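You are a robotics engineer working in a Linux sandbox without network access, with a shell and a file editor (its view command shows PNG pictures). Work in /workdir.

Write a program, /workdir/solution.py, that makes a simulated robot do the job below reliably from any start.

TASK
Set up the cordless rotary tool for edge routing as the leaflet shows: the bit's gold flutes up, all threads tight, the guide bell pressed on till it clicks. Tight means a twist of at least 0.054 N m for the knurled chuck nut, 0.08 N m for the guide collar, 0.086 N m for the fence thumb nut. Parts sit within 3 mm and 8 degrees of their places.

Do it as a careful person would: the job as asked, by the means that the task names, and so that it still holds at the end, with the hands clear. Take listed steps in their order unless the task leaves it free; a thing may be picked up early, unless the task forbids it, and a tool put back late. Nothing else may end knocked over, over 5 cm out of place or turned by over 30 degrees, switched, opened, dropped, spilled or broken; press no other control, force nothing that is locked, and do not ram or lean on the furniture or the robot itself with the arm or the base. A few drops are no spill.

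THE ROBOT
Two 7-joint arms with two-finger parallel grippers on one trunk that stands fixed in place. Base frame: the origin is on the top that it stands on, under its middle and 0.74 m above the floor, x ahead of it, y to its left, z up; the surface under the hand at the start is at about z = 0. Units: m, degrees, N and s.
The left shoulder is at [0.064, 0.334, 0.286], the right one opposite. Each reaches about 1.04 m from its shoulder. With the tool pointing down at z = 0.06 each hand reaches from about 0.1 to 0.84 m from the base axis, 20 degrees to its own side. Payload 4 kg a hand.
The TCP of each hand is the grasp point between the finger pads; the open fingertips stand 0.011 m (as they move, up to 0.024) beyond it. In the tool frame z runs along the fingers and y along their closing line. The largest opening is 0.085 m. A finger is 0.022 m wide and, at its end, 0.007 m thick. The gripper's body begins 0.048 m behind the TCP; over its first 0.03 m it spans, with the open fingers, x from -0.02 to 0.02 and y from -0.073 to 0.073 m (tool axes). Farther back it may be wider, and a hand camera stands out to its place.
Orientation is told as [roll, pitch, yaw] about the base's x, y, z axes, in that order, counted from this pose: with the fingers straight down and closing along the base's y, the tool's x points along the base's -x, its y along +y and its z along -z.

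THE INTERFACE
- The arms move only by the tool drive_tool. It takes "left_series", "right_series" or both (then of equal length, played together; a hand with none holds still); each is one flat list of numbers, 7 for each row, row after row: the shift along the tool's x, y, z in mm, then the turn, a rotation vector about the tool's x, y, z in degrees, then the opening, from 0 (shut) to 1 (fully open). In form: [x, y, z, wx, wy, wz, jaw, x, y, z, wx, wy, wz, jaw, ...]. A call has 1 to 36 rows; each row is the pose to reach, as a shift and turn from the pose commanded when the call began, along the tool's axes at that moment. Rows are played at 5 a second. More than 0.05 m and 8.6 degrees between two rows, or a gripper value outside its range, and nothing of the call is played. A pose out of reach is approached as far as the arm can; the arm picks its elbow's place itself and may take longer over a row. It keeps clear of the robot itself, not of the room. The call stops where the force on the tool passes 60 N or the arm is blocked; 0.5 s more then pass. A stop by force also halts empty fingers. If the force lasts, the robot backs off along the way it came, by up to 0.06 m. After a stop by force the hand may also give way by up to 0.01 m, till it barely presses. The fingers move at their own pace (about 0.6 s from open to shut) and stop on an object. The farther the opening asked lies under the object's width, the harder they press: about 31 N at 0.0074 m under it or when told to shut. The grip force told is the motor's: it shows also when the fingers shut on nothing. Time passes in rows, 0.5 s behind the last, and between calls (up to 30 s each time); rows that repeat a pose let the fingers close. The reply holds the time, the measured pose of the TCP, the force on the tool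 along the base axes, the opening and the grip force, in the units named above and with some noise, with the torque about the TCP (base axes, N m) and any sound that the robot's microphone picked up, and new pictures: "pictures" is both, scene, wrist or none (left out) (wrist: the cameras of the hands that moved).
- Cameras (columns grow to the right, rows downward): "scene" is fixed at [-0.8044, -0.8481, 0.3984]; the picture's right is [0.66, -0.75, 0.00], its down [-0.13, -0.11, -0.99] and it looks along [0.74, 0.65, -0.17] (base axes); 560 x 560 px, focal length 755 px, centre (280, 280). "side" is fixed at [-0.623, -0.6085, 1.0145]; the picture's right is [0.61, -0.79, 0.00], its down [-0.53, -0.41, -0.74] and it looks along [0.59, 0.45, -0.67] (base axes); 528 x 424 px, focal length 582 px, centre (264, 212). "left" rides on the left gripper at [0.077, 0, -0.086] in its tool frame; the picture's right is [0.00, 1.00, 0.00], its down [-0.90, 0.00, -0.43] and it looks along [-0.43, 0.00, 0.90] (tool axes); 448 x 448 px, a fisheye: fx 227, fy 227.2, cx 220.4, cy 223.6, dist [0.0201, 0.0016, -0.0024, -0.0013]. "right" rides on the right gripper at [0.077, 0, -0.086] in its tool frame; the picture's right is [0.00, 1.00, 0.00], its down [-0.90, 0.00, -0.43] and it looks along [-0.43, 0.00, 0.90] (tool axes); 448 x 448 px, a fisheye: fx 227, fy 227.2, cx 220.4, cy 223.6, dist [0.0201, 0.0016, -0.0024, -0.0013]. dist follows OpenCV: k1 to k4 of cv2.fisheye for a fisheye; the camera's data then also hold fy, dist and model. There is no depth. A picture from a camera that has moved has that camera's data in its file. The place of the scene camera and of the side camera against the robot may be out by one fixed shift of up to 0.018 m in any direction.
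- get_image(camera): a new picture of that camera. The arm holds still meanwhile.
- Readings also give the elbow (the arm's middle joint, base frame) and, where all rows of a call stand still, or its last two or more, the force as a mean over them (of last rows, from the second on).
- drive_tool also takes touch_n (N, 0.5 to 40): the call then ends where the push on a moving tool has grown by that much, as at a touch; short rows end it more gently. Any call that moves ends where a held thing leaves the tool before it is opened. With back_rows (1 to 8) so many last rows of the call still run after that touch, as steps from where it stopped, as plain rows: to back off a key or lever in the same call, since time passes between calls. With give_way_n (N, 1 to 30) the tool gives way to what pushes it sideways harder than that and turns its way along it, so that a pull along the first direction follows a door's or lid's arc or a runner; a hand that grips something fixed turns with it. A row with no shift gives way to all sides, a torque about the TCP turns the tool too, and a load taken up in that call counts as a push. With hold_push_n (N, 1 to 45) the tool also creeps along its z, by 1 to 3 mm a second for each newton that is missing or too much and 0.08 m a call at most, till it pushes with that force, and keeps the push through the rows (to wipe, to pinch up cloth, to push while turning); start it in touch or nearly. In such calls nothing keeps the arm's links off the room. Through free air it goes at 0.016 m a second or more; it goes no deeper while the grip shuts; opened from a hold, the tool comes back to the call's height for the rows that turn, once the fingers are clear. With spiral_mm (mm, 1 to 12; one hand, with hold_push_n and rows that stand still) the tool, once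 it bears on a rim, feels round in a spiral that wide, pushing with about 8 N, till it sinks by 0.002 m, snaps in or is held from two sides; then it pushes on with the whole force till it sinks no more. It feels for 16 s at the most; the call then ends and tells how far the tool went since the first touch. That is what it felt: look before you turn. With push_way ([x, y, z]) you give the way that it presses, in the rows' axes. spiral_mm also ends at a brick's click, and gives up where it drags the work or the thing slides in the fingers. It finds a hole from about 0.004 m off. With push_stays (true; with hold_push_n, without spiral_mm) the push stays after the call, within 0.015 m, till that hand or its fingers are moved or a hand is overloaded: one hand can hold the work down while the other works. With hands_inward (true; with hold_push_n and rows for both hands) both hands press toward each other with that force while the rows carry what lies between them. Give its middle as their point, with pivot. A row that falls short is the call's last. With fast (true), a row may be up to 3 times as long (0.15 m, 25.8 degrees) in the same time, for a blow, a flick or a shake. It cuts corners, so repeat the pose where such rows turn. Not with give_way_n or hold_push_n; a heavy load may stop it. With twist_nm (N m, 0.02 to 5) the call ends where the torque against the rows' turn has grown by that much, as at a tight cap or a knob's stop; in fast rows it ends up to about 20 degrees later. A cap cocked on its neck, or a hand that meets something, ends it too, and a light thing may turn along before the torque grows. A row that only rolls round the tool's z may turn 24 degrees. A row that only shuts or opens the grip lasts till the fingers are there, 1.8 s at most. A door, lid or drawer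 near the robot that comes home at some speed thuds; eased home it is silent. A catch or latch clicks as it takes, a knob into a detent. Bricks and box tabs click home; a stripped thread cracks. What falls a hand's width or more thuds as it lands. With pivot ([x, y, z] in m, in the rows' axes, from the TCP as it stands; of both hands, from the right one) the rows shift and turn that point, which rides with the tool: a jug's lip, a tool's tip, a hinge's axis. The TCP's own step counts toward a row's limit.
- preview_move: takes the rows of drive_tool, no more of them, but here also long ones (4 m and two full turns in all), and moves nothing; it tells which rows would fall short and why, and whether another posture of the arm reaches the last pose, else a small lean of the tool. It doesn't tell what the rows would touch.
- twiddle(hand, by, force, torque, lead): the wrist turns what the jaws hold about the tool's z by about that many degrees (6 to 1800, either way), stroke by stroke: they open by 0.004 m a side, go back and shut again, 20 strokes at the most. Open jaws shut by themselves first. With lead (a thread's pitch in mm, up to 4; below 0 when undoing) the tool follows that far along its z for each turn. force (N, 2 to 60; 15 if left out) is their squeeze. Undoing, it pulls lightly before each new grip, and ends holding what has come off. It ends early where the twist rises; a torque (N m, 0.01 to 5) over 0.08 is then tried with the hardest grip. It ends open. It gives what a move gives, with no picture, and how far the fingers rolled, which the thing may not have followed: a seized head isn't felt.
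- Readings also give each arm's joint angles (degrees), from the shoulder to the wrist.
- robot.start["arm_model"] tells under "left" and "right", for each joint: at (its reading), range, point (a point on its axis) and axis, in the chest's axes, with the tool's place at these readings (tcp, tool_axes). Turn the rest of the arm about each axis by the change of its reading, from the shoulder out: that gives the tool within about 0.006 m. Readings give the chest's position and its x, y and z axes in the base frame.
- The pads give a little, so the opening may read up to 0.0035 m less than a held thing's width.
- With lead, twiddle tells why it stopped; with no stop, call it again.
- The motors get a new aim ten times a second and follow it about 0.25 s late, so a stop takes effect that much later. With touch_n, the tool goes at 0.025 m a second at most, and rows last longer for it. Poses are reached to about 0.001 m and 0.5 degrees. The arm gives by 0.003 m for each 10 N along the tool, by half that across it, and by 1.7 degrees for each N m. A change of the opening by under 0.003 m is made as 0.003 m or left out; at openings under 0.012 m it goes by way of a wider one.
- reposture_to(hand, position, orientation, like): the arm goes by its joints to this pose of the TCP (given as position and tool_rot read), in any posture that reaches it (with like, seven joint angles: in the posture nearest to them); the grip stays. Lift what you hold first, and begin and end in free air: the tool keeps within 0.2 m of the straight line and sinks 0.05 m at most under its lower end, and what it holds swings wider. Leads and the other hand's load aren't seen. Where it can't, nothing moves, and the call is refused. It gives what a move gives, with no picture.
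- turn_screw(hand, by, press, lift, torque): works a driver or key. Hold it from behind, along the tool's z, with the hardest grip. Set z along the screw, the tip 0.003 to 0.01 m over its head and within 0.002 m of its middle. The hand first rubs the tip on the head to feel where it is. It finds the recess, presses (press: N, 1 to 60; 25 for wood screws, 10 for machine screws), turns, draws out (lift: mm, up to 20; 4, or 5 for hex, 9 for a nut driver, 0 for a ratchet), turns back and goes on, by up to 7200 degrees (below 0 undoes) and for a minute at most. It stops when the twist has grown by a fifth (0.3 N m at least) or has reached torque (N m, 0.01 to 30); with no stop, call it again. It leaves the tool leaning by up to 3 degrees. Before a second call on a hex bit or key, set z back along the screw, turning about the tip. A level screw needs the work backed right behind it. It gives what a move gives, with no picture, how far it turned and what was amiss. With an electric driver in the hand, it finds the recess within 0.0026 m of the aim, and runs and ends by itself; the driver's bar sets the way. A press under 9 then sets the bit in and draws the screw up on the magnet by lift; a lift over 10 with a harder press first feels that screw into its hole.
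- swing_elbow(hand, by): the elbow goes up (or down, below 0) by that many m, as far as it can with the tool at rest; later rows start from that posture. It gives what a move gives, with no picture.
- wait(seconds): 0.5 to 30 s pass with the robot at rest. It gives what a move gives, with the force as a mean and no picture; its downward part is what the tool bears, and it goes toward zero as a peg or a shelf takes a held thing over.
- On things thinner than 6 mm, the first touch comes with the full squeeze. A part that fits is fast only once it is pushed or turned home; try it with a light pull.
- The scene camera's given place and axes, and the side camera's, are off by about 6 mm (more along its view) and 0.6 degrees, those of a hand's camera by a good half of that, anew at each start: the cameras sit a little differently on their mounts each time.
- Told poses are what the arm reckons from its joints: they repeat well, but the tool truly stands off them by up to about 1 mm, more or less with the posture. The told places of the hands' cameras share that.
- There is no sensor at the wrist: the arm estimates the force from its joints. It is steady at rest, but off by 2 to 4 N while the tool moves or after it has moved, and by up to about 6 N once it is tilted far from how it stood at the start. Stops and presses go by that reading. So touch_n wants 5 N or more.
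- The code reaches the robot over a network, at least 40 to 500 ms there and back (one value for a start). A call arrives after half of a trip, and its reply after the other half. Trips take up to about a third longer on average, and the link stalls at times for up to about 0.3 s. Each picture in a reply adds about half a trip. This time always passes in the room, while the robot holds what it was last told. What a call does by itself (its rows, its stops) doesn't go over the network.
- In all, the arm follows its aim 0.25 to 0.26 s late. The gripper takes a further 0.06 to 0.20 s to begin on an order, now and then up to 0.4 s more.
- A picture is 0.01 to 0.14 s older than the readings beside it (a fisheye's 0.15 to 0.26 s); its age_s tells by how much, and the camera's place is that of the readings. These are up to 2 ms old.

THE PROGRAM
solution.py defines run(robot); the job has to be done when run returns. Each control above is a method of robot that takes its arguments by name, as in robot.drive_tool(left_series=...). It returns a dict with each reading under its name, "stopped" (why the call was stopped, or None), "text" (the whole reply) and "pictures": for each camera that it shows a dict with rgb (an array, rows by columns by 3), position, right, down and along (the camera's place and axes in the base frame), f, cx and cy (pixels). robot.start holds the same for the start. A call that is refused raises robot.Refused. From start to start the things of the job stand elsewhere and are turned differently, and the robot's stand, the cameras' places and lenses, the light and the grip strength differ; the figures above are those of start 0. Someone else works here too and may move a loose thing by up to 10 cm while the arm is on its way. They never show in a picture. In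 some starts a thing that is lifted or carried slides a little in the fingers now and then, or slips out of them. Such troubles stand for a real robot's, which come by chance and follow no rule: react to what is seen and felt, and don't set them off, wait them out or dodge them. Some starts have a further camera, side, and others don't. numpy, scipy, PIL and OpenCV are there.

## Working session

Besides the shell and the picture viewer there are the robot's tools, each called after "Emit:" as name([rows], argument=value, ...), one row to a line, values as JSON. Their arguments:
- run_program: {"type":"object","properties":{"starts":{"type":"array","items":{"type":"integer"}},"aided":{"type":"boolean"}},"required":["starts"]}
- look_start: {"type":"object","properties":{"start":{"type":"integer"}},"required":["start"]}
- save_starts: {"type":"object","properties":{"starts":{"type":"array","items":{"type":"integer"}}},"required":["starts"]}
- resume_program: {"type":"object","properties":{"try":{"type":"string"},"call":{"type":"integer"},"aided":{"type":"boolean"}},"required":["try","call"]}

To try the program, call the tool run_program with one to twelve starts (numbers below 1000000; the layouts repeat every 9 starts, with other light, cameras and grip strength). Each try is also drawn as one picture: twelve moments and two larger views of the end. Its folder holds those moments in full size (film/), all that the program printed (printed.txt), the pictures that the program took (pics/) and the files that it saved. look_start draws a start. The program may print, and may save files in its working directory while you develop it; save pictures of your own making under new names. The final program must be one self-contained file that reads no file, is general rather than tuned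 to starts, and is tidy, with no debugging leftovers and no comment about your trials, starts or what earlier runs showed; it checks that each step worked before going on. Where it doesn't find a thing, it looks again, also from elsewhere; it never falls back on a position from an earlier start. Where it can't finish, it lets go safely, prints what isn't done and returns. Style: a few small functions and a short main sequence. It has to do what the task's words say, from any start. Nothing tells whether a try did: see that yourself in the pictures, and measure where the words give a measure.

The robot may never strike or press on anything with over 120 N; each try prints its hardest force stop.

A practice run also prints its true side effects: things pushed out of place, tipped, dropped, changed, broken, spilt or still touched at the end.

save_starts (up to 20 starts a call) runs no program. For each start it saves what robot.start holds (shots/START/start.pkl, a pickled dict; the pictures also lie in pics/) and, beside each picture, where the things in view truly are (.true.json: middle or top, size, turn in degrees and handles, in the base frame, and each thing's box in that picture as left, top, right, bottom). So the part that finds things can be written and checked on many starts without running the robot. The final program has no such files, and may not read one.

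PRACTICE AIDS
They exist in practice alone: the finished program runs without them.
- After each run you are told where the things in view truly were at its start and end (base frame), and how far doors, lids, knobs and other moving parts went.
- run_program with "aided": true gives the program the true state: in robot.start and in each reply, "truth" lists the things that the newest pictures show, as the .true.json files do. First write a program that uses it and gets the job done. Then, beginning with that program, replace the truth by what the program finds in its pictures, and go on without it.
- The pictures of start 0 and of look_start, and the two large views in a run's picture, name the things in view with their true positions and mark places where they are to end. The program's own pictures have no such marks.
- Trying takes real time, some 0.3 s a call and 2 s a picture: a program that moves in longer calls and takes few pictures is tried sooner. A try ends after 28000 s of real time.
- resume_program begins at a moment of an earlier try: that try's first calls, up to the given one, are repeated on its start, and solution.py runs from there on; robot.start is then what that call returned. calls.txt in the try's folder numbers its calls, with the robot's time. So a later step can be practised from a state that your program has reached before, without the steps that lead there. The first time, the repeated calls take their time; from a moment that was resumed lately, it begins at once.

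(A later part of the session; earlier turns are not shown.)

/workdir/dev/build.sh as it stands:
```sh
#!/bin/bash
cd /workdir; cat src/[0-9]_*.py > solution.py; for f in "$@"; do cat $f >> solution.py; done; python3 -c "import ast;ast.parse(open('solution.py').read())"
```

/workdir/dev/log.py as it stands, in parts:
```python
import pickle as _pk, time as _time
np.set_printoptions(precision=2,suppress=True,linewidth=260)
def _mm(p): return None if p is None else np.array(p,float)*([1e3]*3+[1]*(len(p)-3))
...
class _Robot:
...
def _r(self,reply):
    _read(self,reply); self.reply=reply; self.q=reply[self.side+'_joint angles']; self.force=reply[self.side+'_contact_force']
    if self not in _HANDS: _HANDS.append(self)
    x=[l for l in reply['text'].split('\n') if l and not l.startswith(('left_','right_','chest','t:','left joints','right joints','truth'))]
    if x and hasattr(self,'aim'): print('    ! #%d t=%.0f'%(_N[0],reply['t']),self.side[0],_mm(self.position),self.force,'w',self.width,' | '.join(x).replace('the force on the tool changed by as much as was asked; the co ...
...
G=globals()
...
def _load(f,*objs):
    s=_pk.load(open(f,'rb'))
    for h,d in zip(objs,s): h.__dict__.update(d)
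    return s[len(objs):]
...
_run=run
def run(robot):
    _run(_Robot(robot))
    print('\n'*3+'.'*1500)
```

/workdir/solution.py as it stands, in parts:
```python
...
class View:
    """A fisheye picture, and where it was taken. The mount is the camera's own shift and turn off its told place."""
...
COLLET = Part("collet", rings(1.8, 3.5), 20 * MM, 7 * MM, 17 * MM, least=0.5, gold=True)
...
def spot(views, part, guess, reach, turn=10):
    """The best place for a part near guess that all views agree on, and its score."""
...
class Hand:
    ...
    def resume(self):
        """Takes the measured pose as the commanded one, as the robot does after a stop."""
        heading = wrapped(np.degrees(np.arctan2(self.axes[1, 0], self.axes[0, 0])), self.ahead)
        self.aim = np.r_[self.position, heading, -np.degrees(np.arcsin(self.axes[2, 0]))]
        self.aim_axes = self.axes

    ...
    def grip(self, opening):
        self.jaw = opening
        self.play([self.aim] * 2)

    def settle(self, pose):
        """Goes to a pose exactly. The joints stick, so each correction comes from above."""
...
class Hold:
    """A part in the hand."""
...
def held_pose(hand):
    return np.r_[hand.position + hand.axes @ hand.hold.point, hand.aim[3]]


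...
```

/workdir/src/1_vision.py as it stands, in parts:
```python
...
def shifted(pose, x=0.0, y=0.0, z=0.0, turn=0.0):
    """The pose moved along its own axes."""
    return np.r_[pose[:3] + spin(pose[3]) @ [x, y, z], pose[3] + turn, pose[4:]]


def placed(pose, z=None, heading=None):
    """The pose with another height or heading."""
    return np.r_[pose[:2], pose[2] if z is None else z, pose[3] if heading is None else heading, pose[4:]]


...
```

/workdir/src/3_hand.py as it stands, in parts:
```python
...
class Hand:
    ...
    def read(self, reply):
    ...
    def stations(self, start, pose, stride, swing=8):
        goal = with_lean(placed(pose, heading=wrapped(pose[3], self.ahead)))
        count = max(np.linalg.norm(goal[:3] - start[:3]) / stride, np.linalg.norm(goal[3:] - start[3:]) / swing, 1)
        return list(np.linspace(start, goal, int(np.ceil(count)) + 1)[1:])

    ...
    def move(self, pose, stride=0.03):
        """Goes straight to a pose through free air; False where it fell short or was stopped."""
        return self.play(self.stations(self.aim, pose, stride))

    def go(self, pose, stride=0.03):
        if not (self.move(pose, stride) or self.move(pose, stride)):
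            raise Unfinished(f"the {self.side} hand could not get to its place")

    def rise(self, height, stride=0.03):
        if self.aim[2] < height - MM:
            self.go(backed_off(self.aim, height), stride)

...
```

View /workdir/runs/017_start21/film.png

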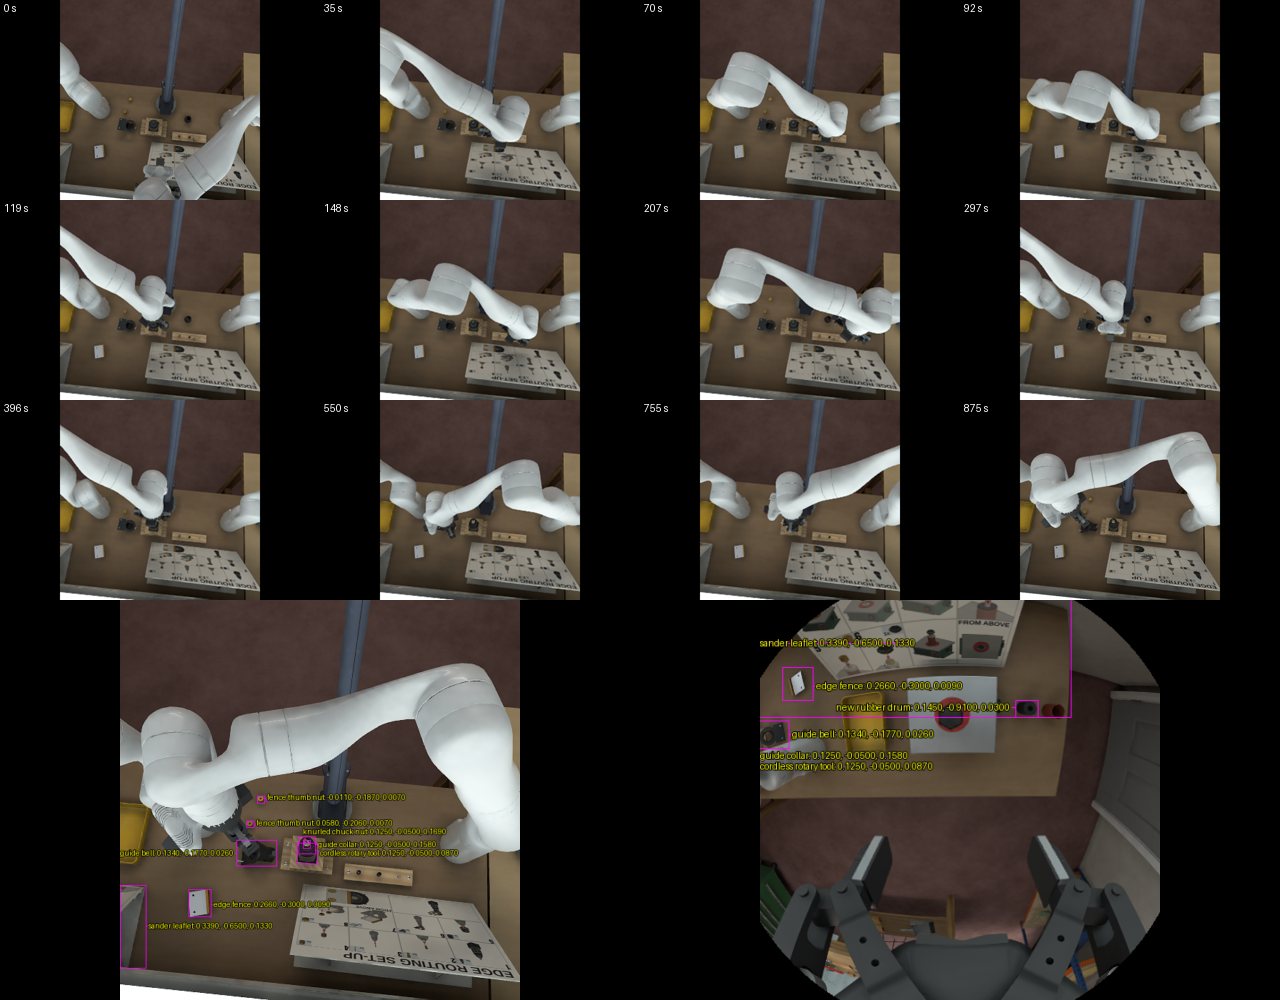

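```bash
cd /workdir && grep -n -A14 "plan guide bell" runs/017_start21/printed.txt | head -40 | cut -c1-230; ls runs/017_start21/pics | head -5; ls runs/017_start21/pics | wc -l; sed -n 295,304p runs/017_start21/calls.txt; cat dev/view.py
```

```text
107:  plan guide bell [ 135.44 -166.2    61.    -96.      0.  ] [-131.0, -61.0]
108-    spot #288 guide bell 1 [ 134.08 -166.2    53.    -94.  ] 0.78
109-    spot #288 guide bell 1 [ 132.72 -166.2    53.    -94.  ] 0.84
110-  tri guide bell [ 133.5  -165.65   53.63  -93.68] guess [ 135.44 -166.2    53.    -96.  ] mount [ 2.9  -1.36 -2.48] [ 0.06  0.05 -0.17] each [ 132.97 -166.1    55.51  -93.88] [ 133.67 -166.6    55.22  -93.49]
111-  settle #295 [ 133.5  -165.65   61.63  -93.68    0.  ] miss [-0.1  -0.05 -2.03] q [ 76  43 -10  94   9  44   4]
112-  shut 0.0575
113-    TRUE in hand guide bell [13.6   0.53 24.08] tilt 0 yaw -0.3186983669287997 w 0.0575
114-    spot #298 guide bell 1 [ 132.03 -165.64   53.63  -91.68] 0.74
115-  in hand #298 guide bell [ 0.21  0.51 -1.    0.07] point [ 0.15 -0.    6.47] w 0.0575
116-    ! #299 t=566 l [ 134.  -168.1   92.9] [-0.3, -1.2, 1.0] w 0.0 stopped in row 5 (left hand): the held thing left the tool; the commanded pose is now the measured one
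117-  SHORT [ 135.04 -166.47   86.63  -93.68    0.  ] [ 134.  -168.1   92.9] [75.0, 39.9, -10.3, 92.1, 8.9, 48.2, 4.9]
118-    ! #302 t=568 l [ 134.4 -165.6  157.8] [-1.2, 0.7, -1.7] w 0.0 stopped in row 3 (left hand): the held thing left the tool; the commanded pose is now the measured one
119-  SHORT [ 135.04 -166.47  290.    -93.68    0.  ] [ 134.4 -165.6  157.8] [74.1, 34.7, -11.6, 87.9, 7.8, 58.2, 5.9]
120-    TRUE moved guide bell [ 135. -176.   26.] yaw -88.0 tilt 52
121-Trying again: the guide bell slipped out of the fingers.
--
128:  plan guide bell [ 138.81 -179.79   61.    -78.      0.  ] [-113.0, -43.0]
129-    spot #354 guide bell 1 [ 134.73 -179.79   53.    -88.  ] 0.45
130-    spot #354 guide bell 1 [ 137.45 -178.43   53.    -79.  ] 0.47
131-Trying again: the guide bell is not where it should be.
132-    spot #364 guide bell 2 [-20.18 -20.48  53.     0.  ] 0.37
133-    spot #371 guide bell 2 [ 138.66 -180.34   53.    -78.  ] 0.48
134:  plan guide bell [ 138.66 -180.34   61.    -78.      0.  ] [-113.0, -43.0]
135-    spot #380 guide bell 1 [ 134.59 -180.34   53.    -88.  ] 0.46
136-    spot #380 guide bell 1 [ 137.3  -177.62   53.    -79.  ] 0.46
137-  tri guide bell [ 135.23 -177.26   51.11  -84.43] guess [ 138.66 -180.34   53.    -78.  ] mount [ 3.14 -1.09 -2.93] [ 0.07  0.02 -0.18] each [ 135.16 -177.37   48.78  -88.91] [ 136.08 -176.75   51.17  -79.92]
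138-  settle #389 [ 135.23 -177.26   59.11  -84.43    0.  ] miss [ 0.47 -0.04 -0.01] q [82 44  2 91 -2 45  4]
139-  shut 0.058
140-    TRUE in hand guide bell [-1.18  0.79 33.1 ] tilt 52 yaw -3.571084230579743 w 0.058
141-    spot #392 guide bell 1 [ 133.2  -174.49   51.11  -91.43] 0.46
142-  in hand #392 guide bell [ -2.43   0.79   0.52 -12.54] point [0.1  0.   7.99] w 0.058
143-    TRUE in hand guide bell [-1.4 -0.1 33.1] tilt 52 yaw -3.0 w 0.058
144-    spot #398 guide bell 1 [125.9  -57.29 282.11 -82.  ] 0.37
145-  in hand #398 guide bell None point [0.1  0.   7.99] w 0.058
146-  settle #399 [125.64 -50.16 278.51 -90.     0.  ] miss [-0.04  0.16 -0.71] q [79 12 -1 98  0 70 10]
147-    ! #400 t=714 l [126.4 -50.6 255.1] [-1.8, 0.4, -0.1] w 0.058 stopped in row 19 (left hand): touch
148-  lower [126.4 -50.6 255.1] [-1.8, 0.4, -0.1] top [126.4  -50.69 247.11 -90.  ]
--
196:  plan guide bell [ 138.16 -181.35   61.    -78.      0.  ] [-113.0, -43.0]
197-    spot #505 guide bell 1 [ 134.09 -181.35   53.    -88.  ] 0.45
000_left.json
000_left.png
000_right.json
000_right.png
000_scene.json
170
295 560.9 s drive_tool
296 562.3 s drive_tool
297 563.4 s wait
298 563.6 s get_image
299 565.7 s drive_tool
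300 566.7 s drive_tool
301 566.8 s preview_move
302 567.9 s drive_tool
303 569.7 s drive_tool
304 571.3 s drive_tool
import sys,pickle,numpy as np,cv2
def load(f):
    if f.endswith('.pkl'): return pickle.load(open(f,'rb'))['pic']['rgb'][:,:,::-1].copy()
    return cv2.imread(f)
def bright(im,g=0.6):
    return (255*(im/255.)**g).astype(np.uint8)
if __name__=='__main__':
    out=sys.argv[1]; cols=int(sys.argv[2]); sc=float(sys.argv[3]); crop=eval(sys.argv[4]); flip=int(sys.argv[5])
    ims=[]
    for f in sys.argv[6:]:
        im=bright(load(f))
        if crop: im=im[crop[1]:crop[3],crop[0]:crop[2]]
        im=cv2.resize(im,None,fx=sc,fy=sc,interpolation=cv2.INTER_CUBIC)
        if flip: im=im[::-1,::-1].copy()
        cv2.putText(im,f.split('/')[-1][:-4],(4,14),0,0.5,(0,0,255),1)
        ims.append(im)
    while len(ims)%cols: ims.append(ims[0]*0)
    cv2.imwrite(out,np.vstack([np.hstack(ims[i:i+cols]) for i in range(0,len(ims),cols)]))
```

```bash
cd /workdir && ls runs/017_start21/pics/*left.png | tr '\n' ' ' | sed 's#runs/017_start21/pics/##g'; python3 dev/view.py dev/a.png 3 1.6 "(70,100,370,400)" 0 $(ls runs/017_start21/pics/*left.png | sed -n '10,13p;18,19p')
```

```text
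000_left.png 297_left.png 301_left.png 304_left.png 307_left.png 310_left.png 315_left.png 318_left.png 324_left.png 328_left.png 338_left.png 347_left.png 353_left.png 357_left.png 361_left.png 364_left.png 368_left.png 371_left.png 377_left.png 380_left.png 384_left.png 387_left.png 393_left.png 397_left.png 404_left.png 407_left.png 411_left.png 414_left.png 421_left.png 424_left.png 436_left.png 442_left.png 526_left.png 540_left.png 543_left.png 550_left.png 553_left.png 560_left.png 563_left.png 569_left.png 572_left.png 
```

View /workdir/dev/a.png

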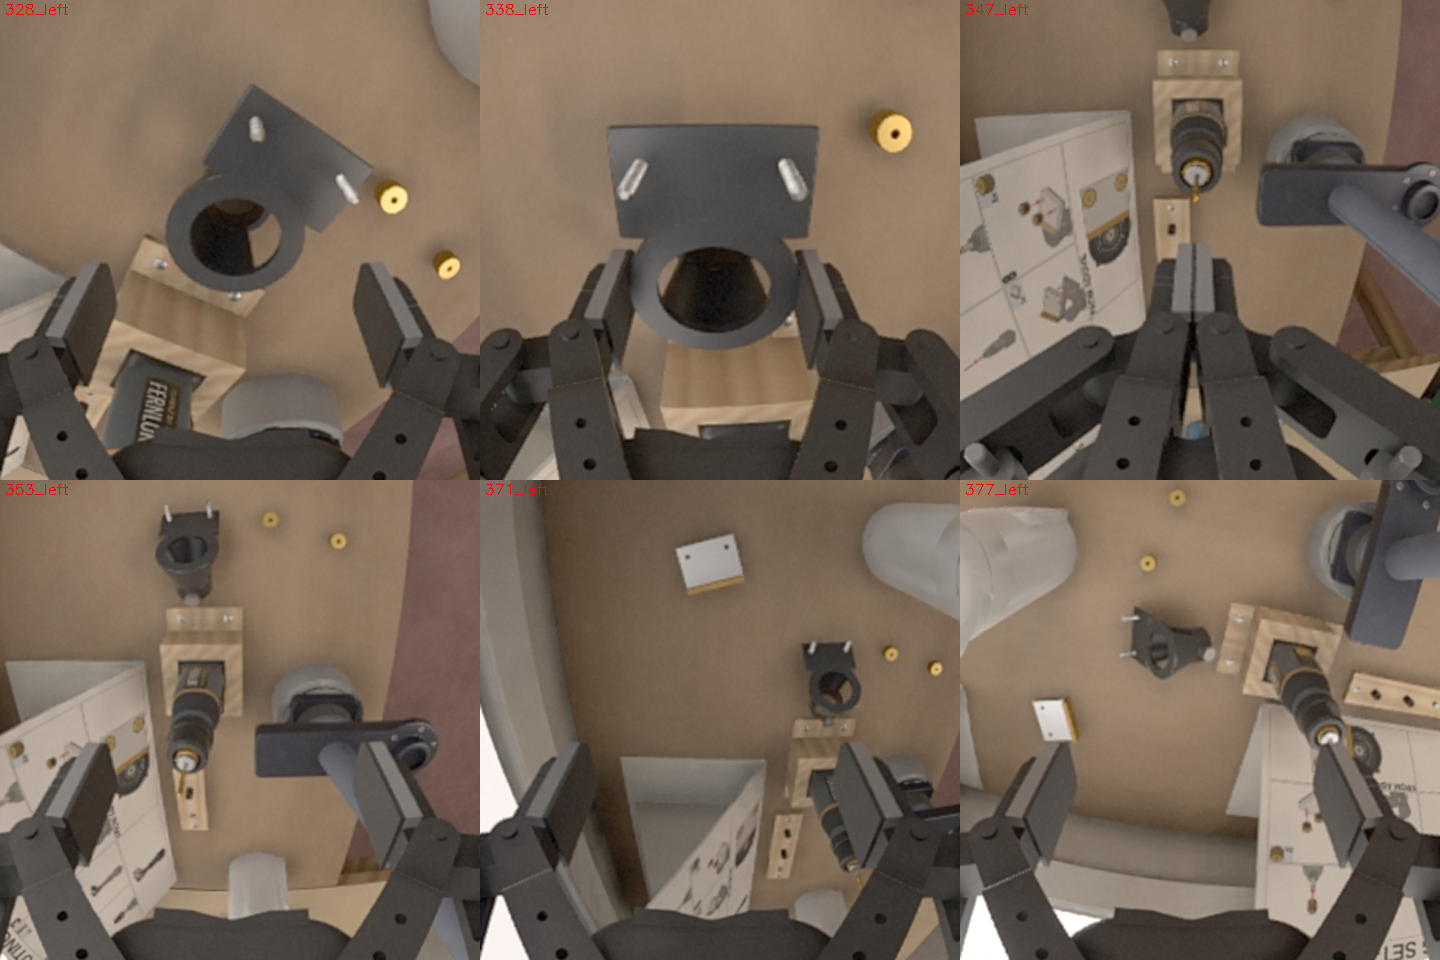

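```bash
cd /workdir && python3 - <<'EOF'
p='dev/log.py'; s=open(p).read()
s=s.replace("""    _run(_Robot(robot))
    print('\\n'*3+'.'*1500)
""","""    _run(_Robot(robot))
""")
s=s.replace("np.set_printoptions(","""import builtins as _b
_LOG=open('log.txt','a',buffering=1)
def print(*a,**k):
    _b.print(*a,file=_LOG)
    if a and str(a[0]).startswith(('Done','Not done')): _b.print(*a)
np.set_printoptions(""",1)
open(p,'w').write(s)
EOF
cat > dev/exp.py <<'EOF'


def run(robot):
    robot=_Robot(robot)
    left, right = Hand(robot, "left"), Hand(robot, "right")
    h=left if left.width<0.08 else right
    h.jaw=0
    def tr():
        r=robot.get_image(camera=h.side); t=r['truth']; t=t.get('things',t) if isinstance(t,dict) else t
        t=min(t,key=lambda t:np.linalg.norm(t['centre']-h.position))
        return t['name'],h.axes.T@(t['centre']-h.position)*1e3,t['tilt'],t['yaw']
    print(tr())
    for k in range(16):
        h.move(shifted(h.aim,z=0.005 if k<8 else 0.022),stride=0.005 if k<8 else 0.03)
        print(k,h.reply['t'],_mm(h.position),h.force,h.width,h.reply[h.side+'_grasp_force'],tr())
EOF
dev/build.sh dev/log.py dev/exp.py
```

```text
(no output)
```

Emit:
resume_program(try="017_start21", call=297, aided=true)

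```text
start 21: the program ran to its end; ended at 582 s after 33 calls; force stops 0; side effects: eg bell is still touched; picture: runs/018_start21/film.png
truly, at the start (base frame, m): collet middle [0.155, 0.08, 0.023], turned -90.0 degrees; fluted trimming bit middle [0.155, 0.13, 0.041], turned -90.0 degrees; edge fence middle [0.266, -0.3, 0.009], turned -76.0 degrees; knurled chuck nut middle [0.161, 0.157, 0.023], turned -94.0 degrees; guide collar middle [0.064, 0.118, 0.017], turned -86.0 degrees; guide bell middle [0.132, -0.179, 0.036], turned -94.0 degrees; fence thumb nut middle [0.058, -0.206, 0.007], turned -110.0 degrees; fence thumb nut middle [-0.011, -0.187, 0.007], turned -78.0 degrees; edge guide leaflet middle [0.295, 0.155, 0.133], turned -91.0 degrees; cordless rotary tool middle [0.125, -0.05, 0.087], turned -90.0 degrees; sander leaflet middle [0.339, -0.65, 0.133], turned -90.0 degrees
truly, at the end (base frame, m): fluted trimming bit middle [0.125, -0.05, 0.183], turned -130.0 degrees; edge fence middle [0.266, -0.3, 0.009], turned -76.0 degrees; knurled chuck nut middle [0.125, -0.05, 0.169], turned -93.0 degrees; guide collar middle [0.125, -0.05, 0.158], turned -99.0 degrees; guide bell middle [0.133, -0.18, 0.226], turned -96.0 degrees; fence thumb nut middle [0.058, -0.206, 0.007], turned -110.0 degrees; fence thumb nut middle [-0.011, -0.187, 0.007], turned -78.0 degrees; cordless rotary tool middle [0.125, -0.05, 0.087], turned -89.0 degrees; worn sanding sleeve middle [0.125, -0.74, 0.117], turned -90.0 degrees; edge guide leaflet middle [0.295, 0.155, 0.133], turned -91.0 degrees; new rubber drum middle [0.145, -0.91, 0.03], turned -90.0 degrees; scrap tray middle [0.115, -0.52, 0.015], turned -90.0 degrees; sander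 leaflet middle [0.339, -0.65, 0.133], turned -90.0 degrees
```

```bash
cd /workdir; ls runs/018*; cat runs/018*/log.txt
```

```text
calls.txt
film
film.png
log.txt
pics
printed.txt
solution.py
('guide bell', array([13.52,  0.73, 23.98]), 0, -94.0)
    TRUE moved guide bell [ 132. -179.   41.] yaw -94.0 tilt 0
0 564.7 [ 133.4 -165.4   65. ] [-1.6, 0.3, -2.0] 0.0575 40.9 ('guide bell', array([13.7 ,  0.52, 23.98]), 0, -94.0)
    TRUE moved guide bell [ 132. -179.   46.] yaw -94.0 tilt 0
1 565.9 [ 133.5 -166.    70.1] [-0.7, -1.6, -0.3] 0.0575 40.3 ('guide bell', array([13.11,  0.66, 24.08]), 0, -94.0)
    TRUE moved guide bell [ 132. -179.   26.] yaw -96.0 tilt 52
2 567.6 [ 133.2 -165.5   75.7] [-1.4, 1.0, 1.5] 0.0508 40.9 ('guide bell', array([13.55,  0.22, 49.7 ]), 52, -96.0)
    TRUE moved guide bell [ 132. -179.   30.] yaw -96.0 tilt 52
3 568.9 [ 133.3 -165.5   79.8] [0.4, 0.6, -1.2] 0.0508 40.6 ('guide bell', array([13.56,  0.34, 49.8 ]), 52, -96.0)
4 570.1 [ 133.4 -166.2   85.6] [0.0, -0.1, -2.1] 0.0508 41.1 ('guide bell', array([12.86,  0.48, 50.6 ]), 52, -96.0)
5 571.3 [ 133.7 -165.6   90.6] [-0.3, 0.0, -2.4] 0.0508 41.3 ('guide bell', array([13.48,  0.75, 49.6 ]), 52, -96.0)
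6 572.5 [ 133.8 -165.5   94.9] [-1.0, 0.6, -2.2] 0.0508 40.7 ('guide bell', array([13.59,  0.84, 49.9 ]), 52, -96.0)
    TRUE moved guide bell [ 133. -179.   51.] yaw -96.0 tilt 52
7 573.7 [ 133.8 -165.8  100.7] [-1.3, 0.1, -1.6] 0.0508 40.2 ('guide bell', array([13.22, -0.08, 49.7 ]), 52, -96.0)
    TRUE moved guide bell [ 133. -179.   72.] yaw -96.0 tilt 53
8 574.7 [ 133.8 -165.   121.8] [-1.2, 0.0, -2.2] 0.0508 40.3 ('guide bell', array([14.2 , -0.22, 49.75]), 53, -96.0)
    TRUE moved guide bell [ 132. -179.   94.] yaw -96.0 tilt 53
9 575.8 [ 133.7 -165.7  144.2] [-0.9, 0.7, -2.7] 0.0508 40.4 ('guide bell', array([13.56,  0.73, 50.15]), 53, -96.0)
    TRUE moved guide bell [ 132. -179.  116.] yaw -96.0 tilt 53
10 576.8 [ 133.4 -166.   165.6] [0.0, 1.6, -1.9] 0.0508 40.0 ('guide bell', array([13.24,  0.45, 49.55]), 53, -96.0)
    TRUE moved guide bell [ 132. -179.  138.] yaw -96.0 tilt 53
11 577.8 [ 133.5 -166.1  188.2] [-0.7, 0.9, -1.6] 0.0508 40.5 ('guide bell', array([13.15,  0.55, 50.16]), 53, -96.0)
    TRUE moved guide bell [ 133. -179.  160.] yaw -96.0 tilt 53
12 578.8 [ 134.6 -165.9  210.4] [-0.5, 0.3, -2.5] 0.0508 39.8 ('guide bell', array([13.35,  0.75, 50.35]), 53, -96.0)
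    TRUE moved guide bell [ 133. -179.  182.] yaw -96.0 tilt 53
13 579.8 [ 133.9 -165.9  232.5] [-1.0, -1.0, -0.8] 0.0508 40.4 ('guide bell', array([13.31,  0.03, 50.45]), 53, -96.0)
    TRUE moved guide bell [ 133. -179.  204.] yaw -96.0 tilt 53
14 580.8 [ 134.2 -165.8  254.1] [-1.8, 0.5, -1.0] 0.0508 39.4 ('guide bell', array([13.43,  0.24, 50.05]), 53, -96.0)
    TRUE moved guide bell [ 133. -180.  226.] yaw -96.0 tilt 53
15 581.9 [ 134.3 -166.5  275.6] [-1.2, 0.4, -3.0] 0.0508 40.6 ('guide bell', array([13.82,  0.32, 49.53]), 53, -96.0)
```

```bash
cd /workdir && cat > dev/exp.py <<'EOF'


def run(robot):
    robot=_Robot(robot)
    left, right = Hand(robot, "left"), Hand(robot, "right")
    h=left if left.width<0.08 else right
    h.jaw=0
    def tr():
        r=robot._r.get_image(camera=h.side); t=r['truth']; t=t.get('things',t) if isinstance(t,dict) else t
        t=min(t,key=lambda t:np.linalg.norm(t['centre']-h.position))
        return t['name'],h.axes.T@(t['centre']-h.position)*1e3,t['tilt'],t['yaw']
    print(tr())
    p0=h.aim.copy()
    path=[shifted(p0,z=0.025),placed(p0,z=0.29),np.array([.125,-.05,.29,180,0]),placed(p0,z=0.29),placed(p0,z=0.15)]
    for i,p in enumerate(path):
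      for s in h.stations(h.aim,p,0.0125 if i==0 else 0.06):
        h.move(s,stride=0.005 if i==0 else 0.03)
        print(i,h.reply['t'],_mm(h.position),h.force,h.width,h.reply[h.side+'_grasp_force'],tr())
        if h.width<0.001: return
EOF
dev/build.sh dev/log.py dev/exp.py; sed -n 68,76p runs/017_start20/calls.txt;  sed -n 120,130p runs/017_start24/calls.txt
```

```text
68 97.8 s drive_tool
69 98.9 s wait
70 99.1 s get_image
71 100.8 s drive_tool
72 100.9 s preview_move
73 103.8 s drive_tool
74 105.3 s drive_tool
75 106.8 s drive_tool
76 108.1 s drive_tool
120 194.6 s drive_tool
121 195.9 s wait
122 196.3 s get_image
123 198.3 s drive_tool
124 198.6 s preview_move
125 201.0 s drive_tool
126 203.2 s drive_tool
127 204.5 s drive_tool
128 205.8 s wait
129 206.2 s get_image
130 207.4 s drive_tool
```

Emit:
resume_program(try="017_start20", call=69, aided=true)

```text
start 20: the program ran to its end; ended at 110 s after 17 calls; force stops 0; side effects: none; picture: runs/019_start20/film.png
truly, at the start (base frame, m): collet middle [0.155, 0.08, 0.023], turned -90.0 degrees; fluted trimming bit middle [0.155, 0.13, 0.041], turned -90.0 degrees; edge fence middle [0.26, -0.335, 0.009], turned -70.0 degrees; knurled chuck nut middle [0.153, 0.166, 0.023], turned -100.0 degrees; guide collar middle [0.029, 0.106, 0.017], turned -91.0 degrees; guide bell middle [0.272, -0.203, 0.036], turned -94.0 degrees; fence thumb nut middle [0.129, -0.213, 0.007], turned -98.0 degrees; fence thumb nut middle [-0.029, -0.251, 0.007], turned -72.0 degrees; edge guide leaflet middle [0.301, 0.15, 0.133], turned -93.0 degrees; cordless rotary tool middle [0.125, -0.05, 0.087], turned -90.0 degrees; sander leaflet middle [0.339, -0.65, 0.133], turned -90.0 degrees
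truly, at the end (base frame, m): collet middle [0.195, 0.029, 0.01], turned -104.0 degrees; fluted trimming bit middle [0.155, 0.13, 0.041], turned -90.0 degrees; edge fence middle [0.26, -0.335, 0.009], turned -70.0 degrees; knurled chuck nut middle [0.153, 0.166, 0.023], turned -100.0 degrees; guide collar middle [0.029, 0.106, 0.017], turned -91.0 degrees; guide bell middle [0.272, -0.203, 0.036], turned -94.0 degrees; fence thumb nut middle [0.129, -0.213, 0.007], turned -98.0 degrees; fence thumb nut middle [-0.029, -0.251, 0.007], turned -72.0 degrees; cordless rotary tool middle [0.125, -0.05, 0.087], turned -90.0 degrees; edge guide leaflet middle [0.301, 0.15, 0.133], turned -93.0 degrees; blue t-shirt middle [0.064, 0.567, 0.032], its own corners (two of the hem, then the upper outer ends) [[0.059, 0.646, 0.001], [0.068, 0.574, 0.001], [-0.034, 0.517, 0.001], [0.141, 0.622, 0.001]], the middle of its top edge [0.042, 0.483, 0.005], 20% lying open
```

Emit:
resume_program(try="017_start24", call=121, aided=true)

```text
start 24: the program ran to its end; ended at 228 s after 35 calls; force stops 0; side effects: eg bit is still touched; picture: runs/020_start24/film.png
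truly, at the start (base frame, m): fluted trimming bit middle [0.155, 0.13, 0.041], turned -90.0 degrees; edge fence middle [0.16, -0.338, 0.009], turned -104.0 degrees; knurled chuck nut middle [0.164, 0.19, 0.023], turned -85.0 degrees; guide collar middle [0.01, 0.093, 0.017], turned -102.0 degrees; guide bell middle [0.227, -0.228, 0.036], turned -114.0 degrees; fence thumb nut middle [0.088, -0.151, 0.007], turned -123.0 degrees; fence thumb nut middle [-0.045, -0.201, 0.007], turned -107.0 degrees; sander leaflet middle [0.339, -0.65, 0.133], turned -90.0 degrees; edge guide leaflet middle [0.311, 0.096, 0.133], turned -86.0 degrees; worn sanding sleeve middle [0.125, -0.74, 0.117], turned -90.0 degrees; cordless rotary tool middle [0.125, -0.05, 0.087], turned -90.0 degrees; scrap tray middle [0.115, -0.52, 0.015], turned -90.0 degrees
truly, at the end (base frame, m): fluted trimming bit middle [0.155, 0.13, 0.117], turned -93.0 degrees; edge fence middle [0.16, -0.338, 0.009], turned -104.0 degrees; knurled chuck nut middle [0.164, 0.19, 0.023], turned -85.0 degrees; guide collar middle [0.01, 0.093, 0.017], turned -102.0 degrees; guide bell middle [0.227, -0.228, 0.036], turned -114.0 degrees; fence thumb nut middle [0.088, -0.151, 0.007], turned -123.0 degrees; fence thumb nut middle [-0.045, -0.201, 0.007], turned -107.0 degrees; edge guide leaflet middle [0.311, 0.096, 0.133], turned -86.0 degrees; cordless rotary tool middle [0.125, -0.05, 0.087], turned -90.0 degrees; blue t-shirt middle [0.064, 0.567, 0.032], its own corners (two of the hem, then the upper outer ends) [[0.059, 0.646, 0.001], [0.068, 0.574, 0.001], [-0.034, 0.517, 0.001], [0.141, 0.622, 0.001]], the middle of its top edge [0.042, 0.483, 0.005], 20% lying open
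```

```bash
cd /workdir; cat runs/019*/log.txt runs/020*/log.txt
```

```text
('collet', array([-0.1 ,  0.19, 26.3 ]), 1, -90.0)
0 100.1 [154.8  79.9  58.3] [-0.2, 0.1, 0.2] 0.0072 43.8 ('collet', array([-0.11, -0.04, 26.3 ]), 0, -90.0)
0 101.3 [154.3  80.1  66.8] [-0.3, -0.8, -1.0] 0.0072 43.4 ('collet', array([-0.61, -0.24, 26.8 ]), 0, -90.0)
0 102.5 [154.1  79.6  74.7] [-0.2, -1.7, -0.5] 0.0072 44.2 ('collet', array([ 0.19,  0.26, 26.7 ]), 0, -90.0)
1 104.4 [154.   79.1 127.2] [-0.1, 0.2, -0.9] 0.0072 43.6 ('collet', array([ 0.09, -0.24, 26.2 ]), 0, -90.0)
1 105.6 [154.1  79.  181.8] [-0.3, -0.4, -1.5] 0.0072 43.6 ('collet', array([ 0.19, -0.14, 26.8 ]), 0, -90.0)
1 106.8 [154.3  78.8 236.3] [-0.4, 1.0, -1.0] 0.0072 43.9 ('collet', array([ 0.4 ,  0.06, 27.3 ]), 0, -90.0)
1 108.0 [153.4  78.9 290.2] [0.8, 0.5, -1.0] 0.0072 44.2 ('collet', array([-0.51, -0.04, 26.2 ]), 0, -50.0)
    ! #8 t=109 r [143.7  35.7 288.7] [-1.2, 0.6, -0.5] w 0.0 heard: thud | stopped in row 2 (right hand): the held thing left the tool; the commanded pose is now the measured one
  SHORT [144.93  36.6  290.   179.93   0.  ] [143.7  35.7 288.7] [61.1, 11.4, -19.4, 98.0, 4.2, 70.9, 98.4]
2 109.4 [143.7  35.7 288.7] [-1.2, 0.6, -0.5] 0.0 35.5 ('cordless rotary tool', array([ 19.25, -86.79, 201.18]), 0, -90.0)
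('fluted trimming bit', array([ 0.47, -0.48, 21.8 ]), 0, -89.0)
0 197.9 [155.5 130.   75.3] [-0.1, -0.7, -1.3] 0.0027 43.7 ('fluted trimming bit', array([ 0.42,  0.13, 33.3 ]), 0, -93.0)
0 199.9 [155.2 129.8  87.1] [-1.4, -1.7, -1.5] 0.0027 43.5 ('fluted trimming bit', array([ 0.03,  0.24, 33.1 ]), 0, -93.0)
1 201.8 [155.5 130.  138.7] [0.2, -1.1, 0.1] 0.0027 43.7 ('fluted trimming bit', array([ 0.68, -0.84, 33.7 ]), 0, -93.0)
1 203.7 [155.2 130.3 188.8] [-0.6, -0.6, -1.0] 0.0027 43.1 ('fluted trimming bit', array([ 0.16, -0.24, 32.8 ]), 0, -93.0)
1 205.4 [155.7 130.3 239.8] [-1.2, 0.0, 1.1] 0.0027 43.9 ('fluted trimming bit', array([ 0.64, -0.11, 33.8 ]), 0, -93.0)
1 207.2 [155.4 129.9 289.9] [-2.4, -0.2, -1.2] 0.0027 43.6 ('fluted trimming bit', array([ 0.25,  0.2 , 32.9 ]), 0, -93.0)
2 209.0 [148.1  84.2 289.7] [0.7, -1.0, -1.7] 0.0027 43.4 ('fluted trimming bit', array([ 1.12, -0.15, 32.7 ]), 0, -97.0)
2 210.9 [140.1  39.4 289.7] [0.0, -0.7, 0.3] 0.0027 43.7 ('fluted trimming bit', array([ 0.21, -0.5 , 33.7 ]), 0, -100.0)
2 212.7 [133.   -5.7 289.3] [0.3, -1.1, -1.5] 0.0027 43.5 ('fluted trimming bit', array([ 1.02, -0.35, 33.3 ]), 0, -104.0)
2 214.4 [125.9 -51.3 289.1] [0.0, -3.4, -0.7] 0.0027 43.7 ('fluted trimming bit', array([ 0.96,  0.13, 33.1 ]), 0, -108.0)
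3 216.2 [133.1  -5.4 289.2] [-0.8, -2.3, -0.5] 0.0027 43.6 ('fluted trimming bit', array([ 0.2 , -0.65, 33.2 ]), 0, -104.0)
3 218.0 [140.7  39.9 289.2] [0.5, -2.8, -1.3] 0.0027 43.6 ('fluted trimming bit', array([ 0.68,  0.19, 33.2 ]), 0, -100.0)
3 219.9 [147.6  85.1 289.2] [0.2, -1.9, 0.1] 0.0027 43.4 ('fluted trimming bit', array([ 0.75, -0.9 , 33.2 ]), 0, -97.0)
3 221.7 [155.4 129.8 288.8] [0.5, -1.6, -1.3] 0.0027 43.5 ('fluted trimming bit', array([ 0.48, -0.61, 32.8 ]), 0, -93.0)
4 223.5 [155.7 130.4 242.3] [-0.1, -0.4, 0.1] 0.0027 43.2 ('fluted trimming bit', array([ 0.72, -0.15, 32.3 ]), 0, -93.0)
4 225.3 [155.5 130.2 196.2] [-0.3, -1.1, -0.7] 0.0027 43.5 ('fluted trimming bit', array([ 0.48, -0.06, 33.2 ]), 0, -93.0)
4 227.2 [155.2 130.3 149.1] [-0.9, -1.5, -0.7] 0.0027 43.7 ('fluted trimming bit', array([ 0.15, -0.24, 33.1 ]), 0, -93.0)
```

```bash
cd /workdir && sed -n 1,40p runs/017_start20/printed.txt | cut -c1-200 | tail -22; sed -n 58,70p runs/017_start20/calls.txt; ls runs/017_start25/*.state;  grep "==" runs/017_start25/printed.txt
```

```text
  shut 0.0072
    TRUE in hand collet [-0.1   0.19 26.1 ] tilt 1 yaw -270.0 w 0.0072
    spot #70 collet 1 [155.22  80.41  32.62 180.  ] 0.77
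  in hand #70 collet [-0.19  0.64 -0.    0.  ] point [-0.03  0.   16.48] w 0.0072
    ! #74 t=105 r [129.2 -32.  288. ] [0.2, -0.8, 0.1] w 0.0 heard: thud | stopped in row 5 (right hand): the held thing left the tool; the commanded pose is now the measured one
  SHORT [125.22 -49.83 290.   180.     0.  ] [129.2 -32.  288. ] [58.3, 1.9, -19.1, 108.4, 0.9, 69.5, 102.2]
    TRUE moved collet [159.  20.   3.] yaw -80.0 tilt 90
Trying again: the collet slipped out of the fingers.
    spot #88 collet 2 [143.48 160.15  33.   180.  ] 0.28
    spot #96 collet 2 [270.45 267.66  33.   180.  ] 0.25
    spot #103 collet 2 [216.71  62.1   33.   180.  ] 0.31
    spot #110 collet 2 [ 130.07 -196.32   33.    180.  ] 0.35
Trying again: the collet is nowhere to be seen.
    spot #118 collet 2 [206.37  19.91  33.   180.  ] 0.35
    spot #125 collet 2 [151.28  28.93  33.   180.  ] 0.43
    spot #132 collet 2 [ 128.71 -195.96   33.    180.  ] 0.38
    spot #140 collet 2 [143.82 159.95  33.   180.  ] 0.27
Trying again: the collet is nowhere to be seen.
    spot #149 collet 2 [270.42 267.62  33.   180.  ] 0.28
    spot #156 collet 2 [207.63  12.6   33.   180.  ] 0.39
    spot #163 collet 2 [ 129.16 -196.31   33.    180.  ] 0.44
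    spot #171 collet 2 [203.28  21.82  33.   180.  ] 0.31
58 83.4 s get_image
59 85.9 s drive_tool
60 87.0 s wait
61 87.1 s get_image
62 88.8 s drive_tool
63 90.4 s drive_tool
64 92.0 s drive_tool
65 94.4 s drive_tool
66 95.2 s drive_tool
67 96.4 s drive_tool
68 97.8 s drive_tool
69 98.9 s wait
70 99.1 s get_image
runs/017_start25/s141.state
runs/017_start25/s199.state
runs/017_start25/s278.state
runs/017_start25/s370.state
runs/017_start25/s41.state
runs/017_start25/s417.state
runs/017_start25/s511.state
runs/017_start25/s91.state
== #0 t 0.0 real 0
== #41 t 60.1 real 72
== #91 t 120.0 real 145
== #141 t 187.0 real 227
== #199 t 359.3 real 454
== #278 t 522.4 real 713
== #370 t 643.6 real 874
== #417 t 719.9 real 976
== #511 t 1012.0 real 1467
```

```bash
cd /workdir && cat > dev/exp.py <<'EOF'


def run(robot):
    robot=_Robot(robot)
    left, right = Hand(robot, "left"), Hand(robot, "right")
    _load('/workdir/runs/017_start20/s41.state' if 0 else sorted(__import__('glob').glob('/workdir/runs/017_start20/*.state'))[0],left,right)
    h=right; h.read(robot.start); h.resume(); h.jaw=0.017
    h.settle(placed(h.aim,z=0.048))
    h.grip(JAW)
    h.hold=Hold(COLLET,h.aim[:4],h.axes.T@(np.r_[h.position[:2],0.033]-h.position),0)
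    def tr():
        r=robot._r.get_image(camera=h.side); t=r['truth']; t=t.get('things',t) if isinstance(t,dict) else t
        t=min(t,key=lambda t:np.linalg.norm(t['centre']-h.position))
        v=View(r['pictures'][h.side],h.mount); s=_sight(v,COLLET,held_pose(h),0.008)
        return t['name'],h.axes.T@(t['centre']-h.position)*1e3,t['tilt'],t['yaw'],None if s is None else h.axes.T@(s[:3]-held_pose(h)[:3])*1e3
    print(tr())
    p0=h.aim.copy(); A=placed(p0,z=0.29); B=np.array([.125,-.05,.29,180,0])
    path=[shifted(p0,z=0.025),A,B,A,B,A,B,A,placed(p0,z=0.1),A,B]
    for i,p in enumerate(path):
      for s in h.stations(h.aim,p,0.025 if i==0 else 0.12):
        h.move(s,stride=0.005 if i==0 else 0.03)
        print(i,h.reply['t'],_mm(h.position),h.width,h.reply[h.side+'_grasp_force'],tr())
        if h.width<0.0062: return
_sight=sight
G['spot']=spot.__closure__[0].cell_contents
JAW=0.0055
EOF
dev/build.sh dev/log.py dev/exp.py; python3 - <<'EOF'
import os; os.chdir('/tmp')
exec(open('/workdir/solution.py').read()); import builtins; builtins.print(spot)
EOF
```

```text
<function spot at 0x7fab15ef05e0>
```

Emit:
resume_program(try="017_start20", call=67, aided=true)

```text
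start 20: the program ran to its end; ended at 112 s after 17 calls; force stops 0; side effects: none; picture: runs/021_start20/film.png
truly, at the start (base frame, m): collet middle [0.155, 0.08, 0.023], turned -90.0 degrees; fluted trimming bit middle [0.155, 0.13, 0.041], turned -90.0 degrees; edge fence middle [0.26, -0.335, 0.009], turned -70.0 degrees; knurled chuck nut middle [0.153, 0.166, 0.023], turned -100.0 degrees; guide collar middle [0.029, 0.106, 0.017], turned -91.0 degrees; guide bell middle [0.272, -0.203, 0.036], turned -94.0 degrees; fence thumb nut middle [0.129, -0.213, 0.007], turned -98.0 degrees; fence thumb nut middle [-0.029, -0.251, 0.007], turned -72.0 degrees; edge guide leaflet middle [0.301, 0.15, 0.133], turned -93.0 degrees; cordless rotary tool middle [0.125, -0.05, 0.087], turned -90.0 degrees; sander leaflet middle [0.339, -0.65, 0.133], turned -90.0 degrees
truly, at the end (base frame, m): collet middle [0.144, 0.026, 0.01], turned -68.0 degrees; fluted trimming bit middle [0.155, 0.13, 0.041], turned -90.0 degrees; edge fence middle [0.26, -0.335, 0.009], turned -70.0 degrees; knurled chuck nut middle [0.153, 0.166, 0.023], turned -100.0 degrees; guide collar middle [0.029, 0.106, 0.017], turned -91.0 degrees; guide bell middle [0.272, -0.203, 0.036], turned -94.0 degrees; fence thumb nut middle [0.129, -0.213, 0.007], turned -98.0 degrees; fence thumb nut middle [-0.029, -0.251, 0.007], turned -72.0 degrees; cordless rotary tool middle [0.125, -0.05, 0.087], turned -90.0 degrees; edge guide leaflet middle [0.301, 0.15, 0.133], turned -93.0 degrees; blue t-shirt middle [0.064, 0.567, 0.032], its own corners (two of the hem, then the upper outer ends) [[0.059, 0.646, 0.001], [0.068, 0.574, 0.001], [-0.034, 0.517, 0.001], [0.141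, 0.622, 0.001]], the middle of its top edge [0.042, 0.483, 0.005], 20% lying open
```

```bash
cd /workdir; cat runs/021*/log.txt
```

```text
  settle #5 [154.7  79.8  48.  179.9   0. ] miss [0.3 0.2 0.4] q [ 68  38 -12 111  14  33  90]
('collet', array([ 0.09, -0.13, 25.6 ]), 1, -90.0, array([0.02, 0.4 , 0.  ]))
0 104.9 [155.1  79.9  60.5] 0.0072 37.2 ('collet', array([ 0.19, -0.03, 25.5 ]), 1, -90.0, array([0.17, 0.33, 0.  ]))
0 106.3 [154.6  79.6  72.9] 0.0072 36.8 ('collet', array([-0.31,  0.27, 25.9 ]), 1, -90.0, array([0.29, 0.28, 0.  ]))
1 108.7 [154.8  79.1 180.9] 0.0072 36.5 ('collet', array([-0.11, -0.24, 25.9 ]), 1, -90.0, array([0.25, 0.29, 0.  ]))
1 110.3 [154.8  78.5 289.9] 0.0068 36.7 ('collet', array([-0.11,  0.32, 25.9 ]), 1, -67.0, array([ 0.39,  0.14, -0.  ]))
    ! #11 t=112 r [139.5  14.1 289.3] [0.0, 0.7, 0.5] w 0.0047 heard: thud | stopped in row 3 (right hand): the held thing left the tool; the commanded pose is now the measured one
  SHORT [140.1   14.75 290.   179.95   0.  ] [139.5  14.1 289.3] [59.1, 8.6, -20.6, 101.2, 3.3, 70.6, 99.4]
2 112.0 [139.5  14.1 289.3] 0.0047 0.0 ('cordless rotary tool', array([ 14.74, -64.83, 202.05]), 0, -90.0, None)
```

```bash
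cd /workdir && ls runs/017_start20/*.state; cat > dev/exp.py <<'EOF'


def run(robot):
    robot=_Robot(robot)
    left, right = Hand(robot, "left"), Hand(robot, "right")
    _load(sorted(__import__('glob').glob('/workdir/runs/017_start20/*.state'))[0],left,right)
    h=right; h.read(robot.start); h.resume(); h.jaw=0.017
    h.rise(0.12); h.go([0.1551,0.13,0.12,180]); h.go([0.1551,0.13,0.09,180]); h.settle(np.array([0.1551,0.13,0.062,180]))
    h.grip(0)
    def tr():
        r=robot._r.get_image(camera=h.side); t=r['truth']; t=t.get('things',t) if isinstance(t,dict) else t
        t=min(t,key=lambda t:np.linalg.norm(t['centre']-h.position))
        return t['name'],h.axes.T@(t['centre']-h.position)*1e3,t['tilt'],t['yaw']
    print(tr())
    p0=h.aim.copy(); A=placed(p0,z=0.29); B=np.array([.125,-.05,.29,180,0])
    path=[shifted(p0,z=0.025),A,B,A,B,A,B,A,placed(p0,z=0.1),A,B,A,B,A,B,A,B]
    for i,p in enumerate(path):
      for s in h.stations(h.aim,p,0.025 if i==0 else 0.1):
        h.move(s,stride=0.005 if i==0 else 0.03)
        print(i,h.reply['t'],_mm(h.position),h.width,h.reply[h.side+'_grasp_force'],tr())
        if h.width<0.001: return
EOF
dev/build.sh dev/log.py dev/exp.py
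```

```text
runs/017_start20/s41.state
```

Emit:
resume_program(try="017_start20", call=67, aided=true)

```text
start 20: the program ran to its end; ended at 159 s after 74 calls; force stops 0; side effects: eg bit is still touched; picture: runs/022_start20/film.png
truly, at the start (base frame, m): collet middle [0.155, 0.08, 0.023], turned -90.0 degrees; fluted trimming bit middle [0.155, 0.13, 0.041], turned -90.0 degrees; edge fence middle [0.26, -0.335, 0.009], turned -70.0 degrees; knurled chuck nut middle [0.153, 0.166, 0.023], turned -100.0 degrees; guide collar middle [0.029, 0.106, 0.017], turned -91.0 degrees; guide bell middle [0.272, -0.203, 0.036], turned -94.0 degrees; fence thumb nut middle [0.129, -0.213, 0.007], turned -98.0 degrees; fence thumb nut middle [-0.029, -0.251, 0.007], turned -72.0 degrees; edge guide leaflet middle [0.301, 0.15, 0.133], turned -93.0 degrees; cordless rotary tool middle [0.125, -0.05, 0.087], turned -90.0 degrees; sander leaflet middle [0.339, -0.65, 0.133], turned -90.0 degrees
truly, at the end (base frame, m): fluted trimming bit middle [0.124, -0.051, 0.268], turned -73.0 degrees; edge fence middle [0.26, -0.335, 0.009], turned -70.0 degrees; knurled chuck nut middle [0.153, 0.166, 0.023], turned -100.0 degrees; guide collar middle [0.029, 0.106, 0.017], turned -91.0 degrees; guide bell middle [0.272, -0.203, 0.036], turned -94.0 degrees; fence thumb nut middle [0.129, -0.213, 0.007], turned -98.0 degrees; fence thumb nut middle [-0.029, -0.251, 0.007], turned -72.0 degrees; cordless rotary tool middle [0.125, -0.05, 0.087], turned -90.0 degrees; edge guide leaflet middle [0.301, 0.15, 0.133], turned -93.0 degrees; blue t-shirt middle [0.064, 0.567, 0.032], its own corners (two of the hem, then the upper outer ends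) [[0.059, 0.646, 0.001], [0.068, 0.574, 0.001], [-0.034, 0.517, 0.001], [0.141, 0.622, 0.001]], the middle of its top edge [0.042, 0.483, 0.005], 20% lying open
```

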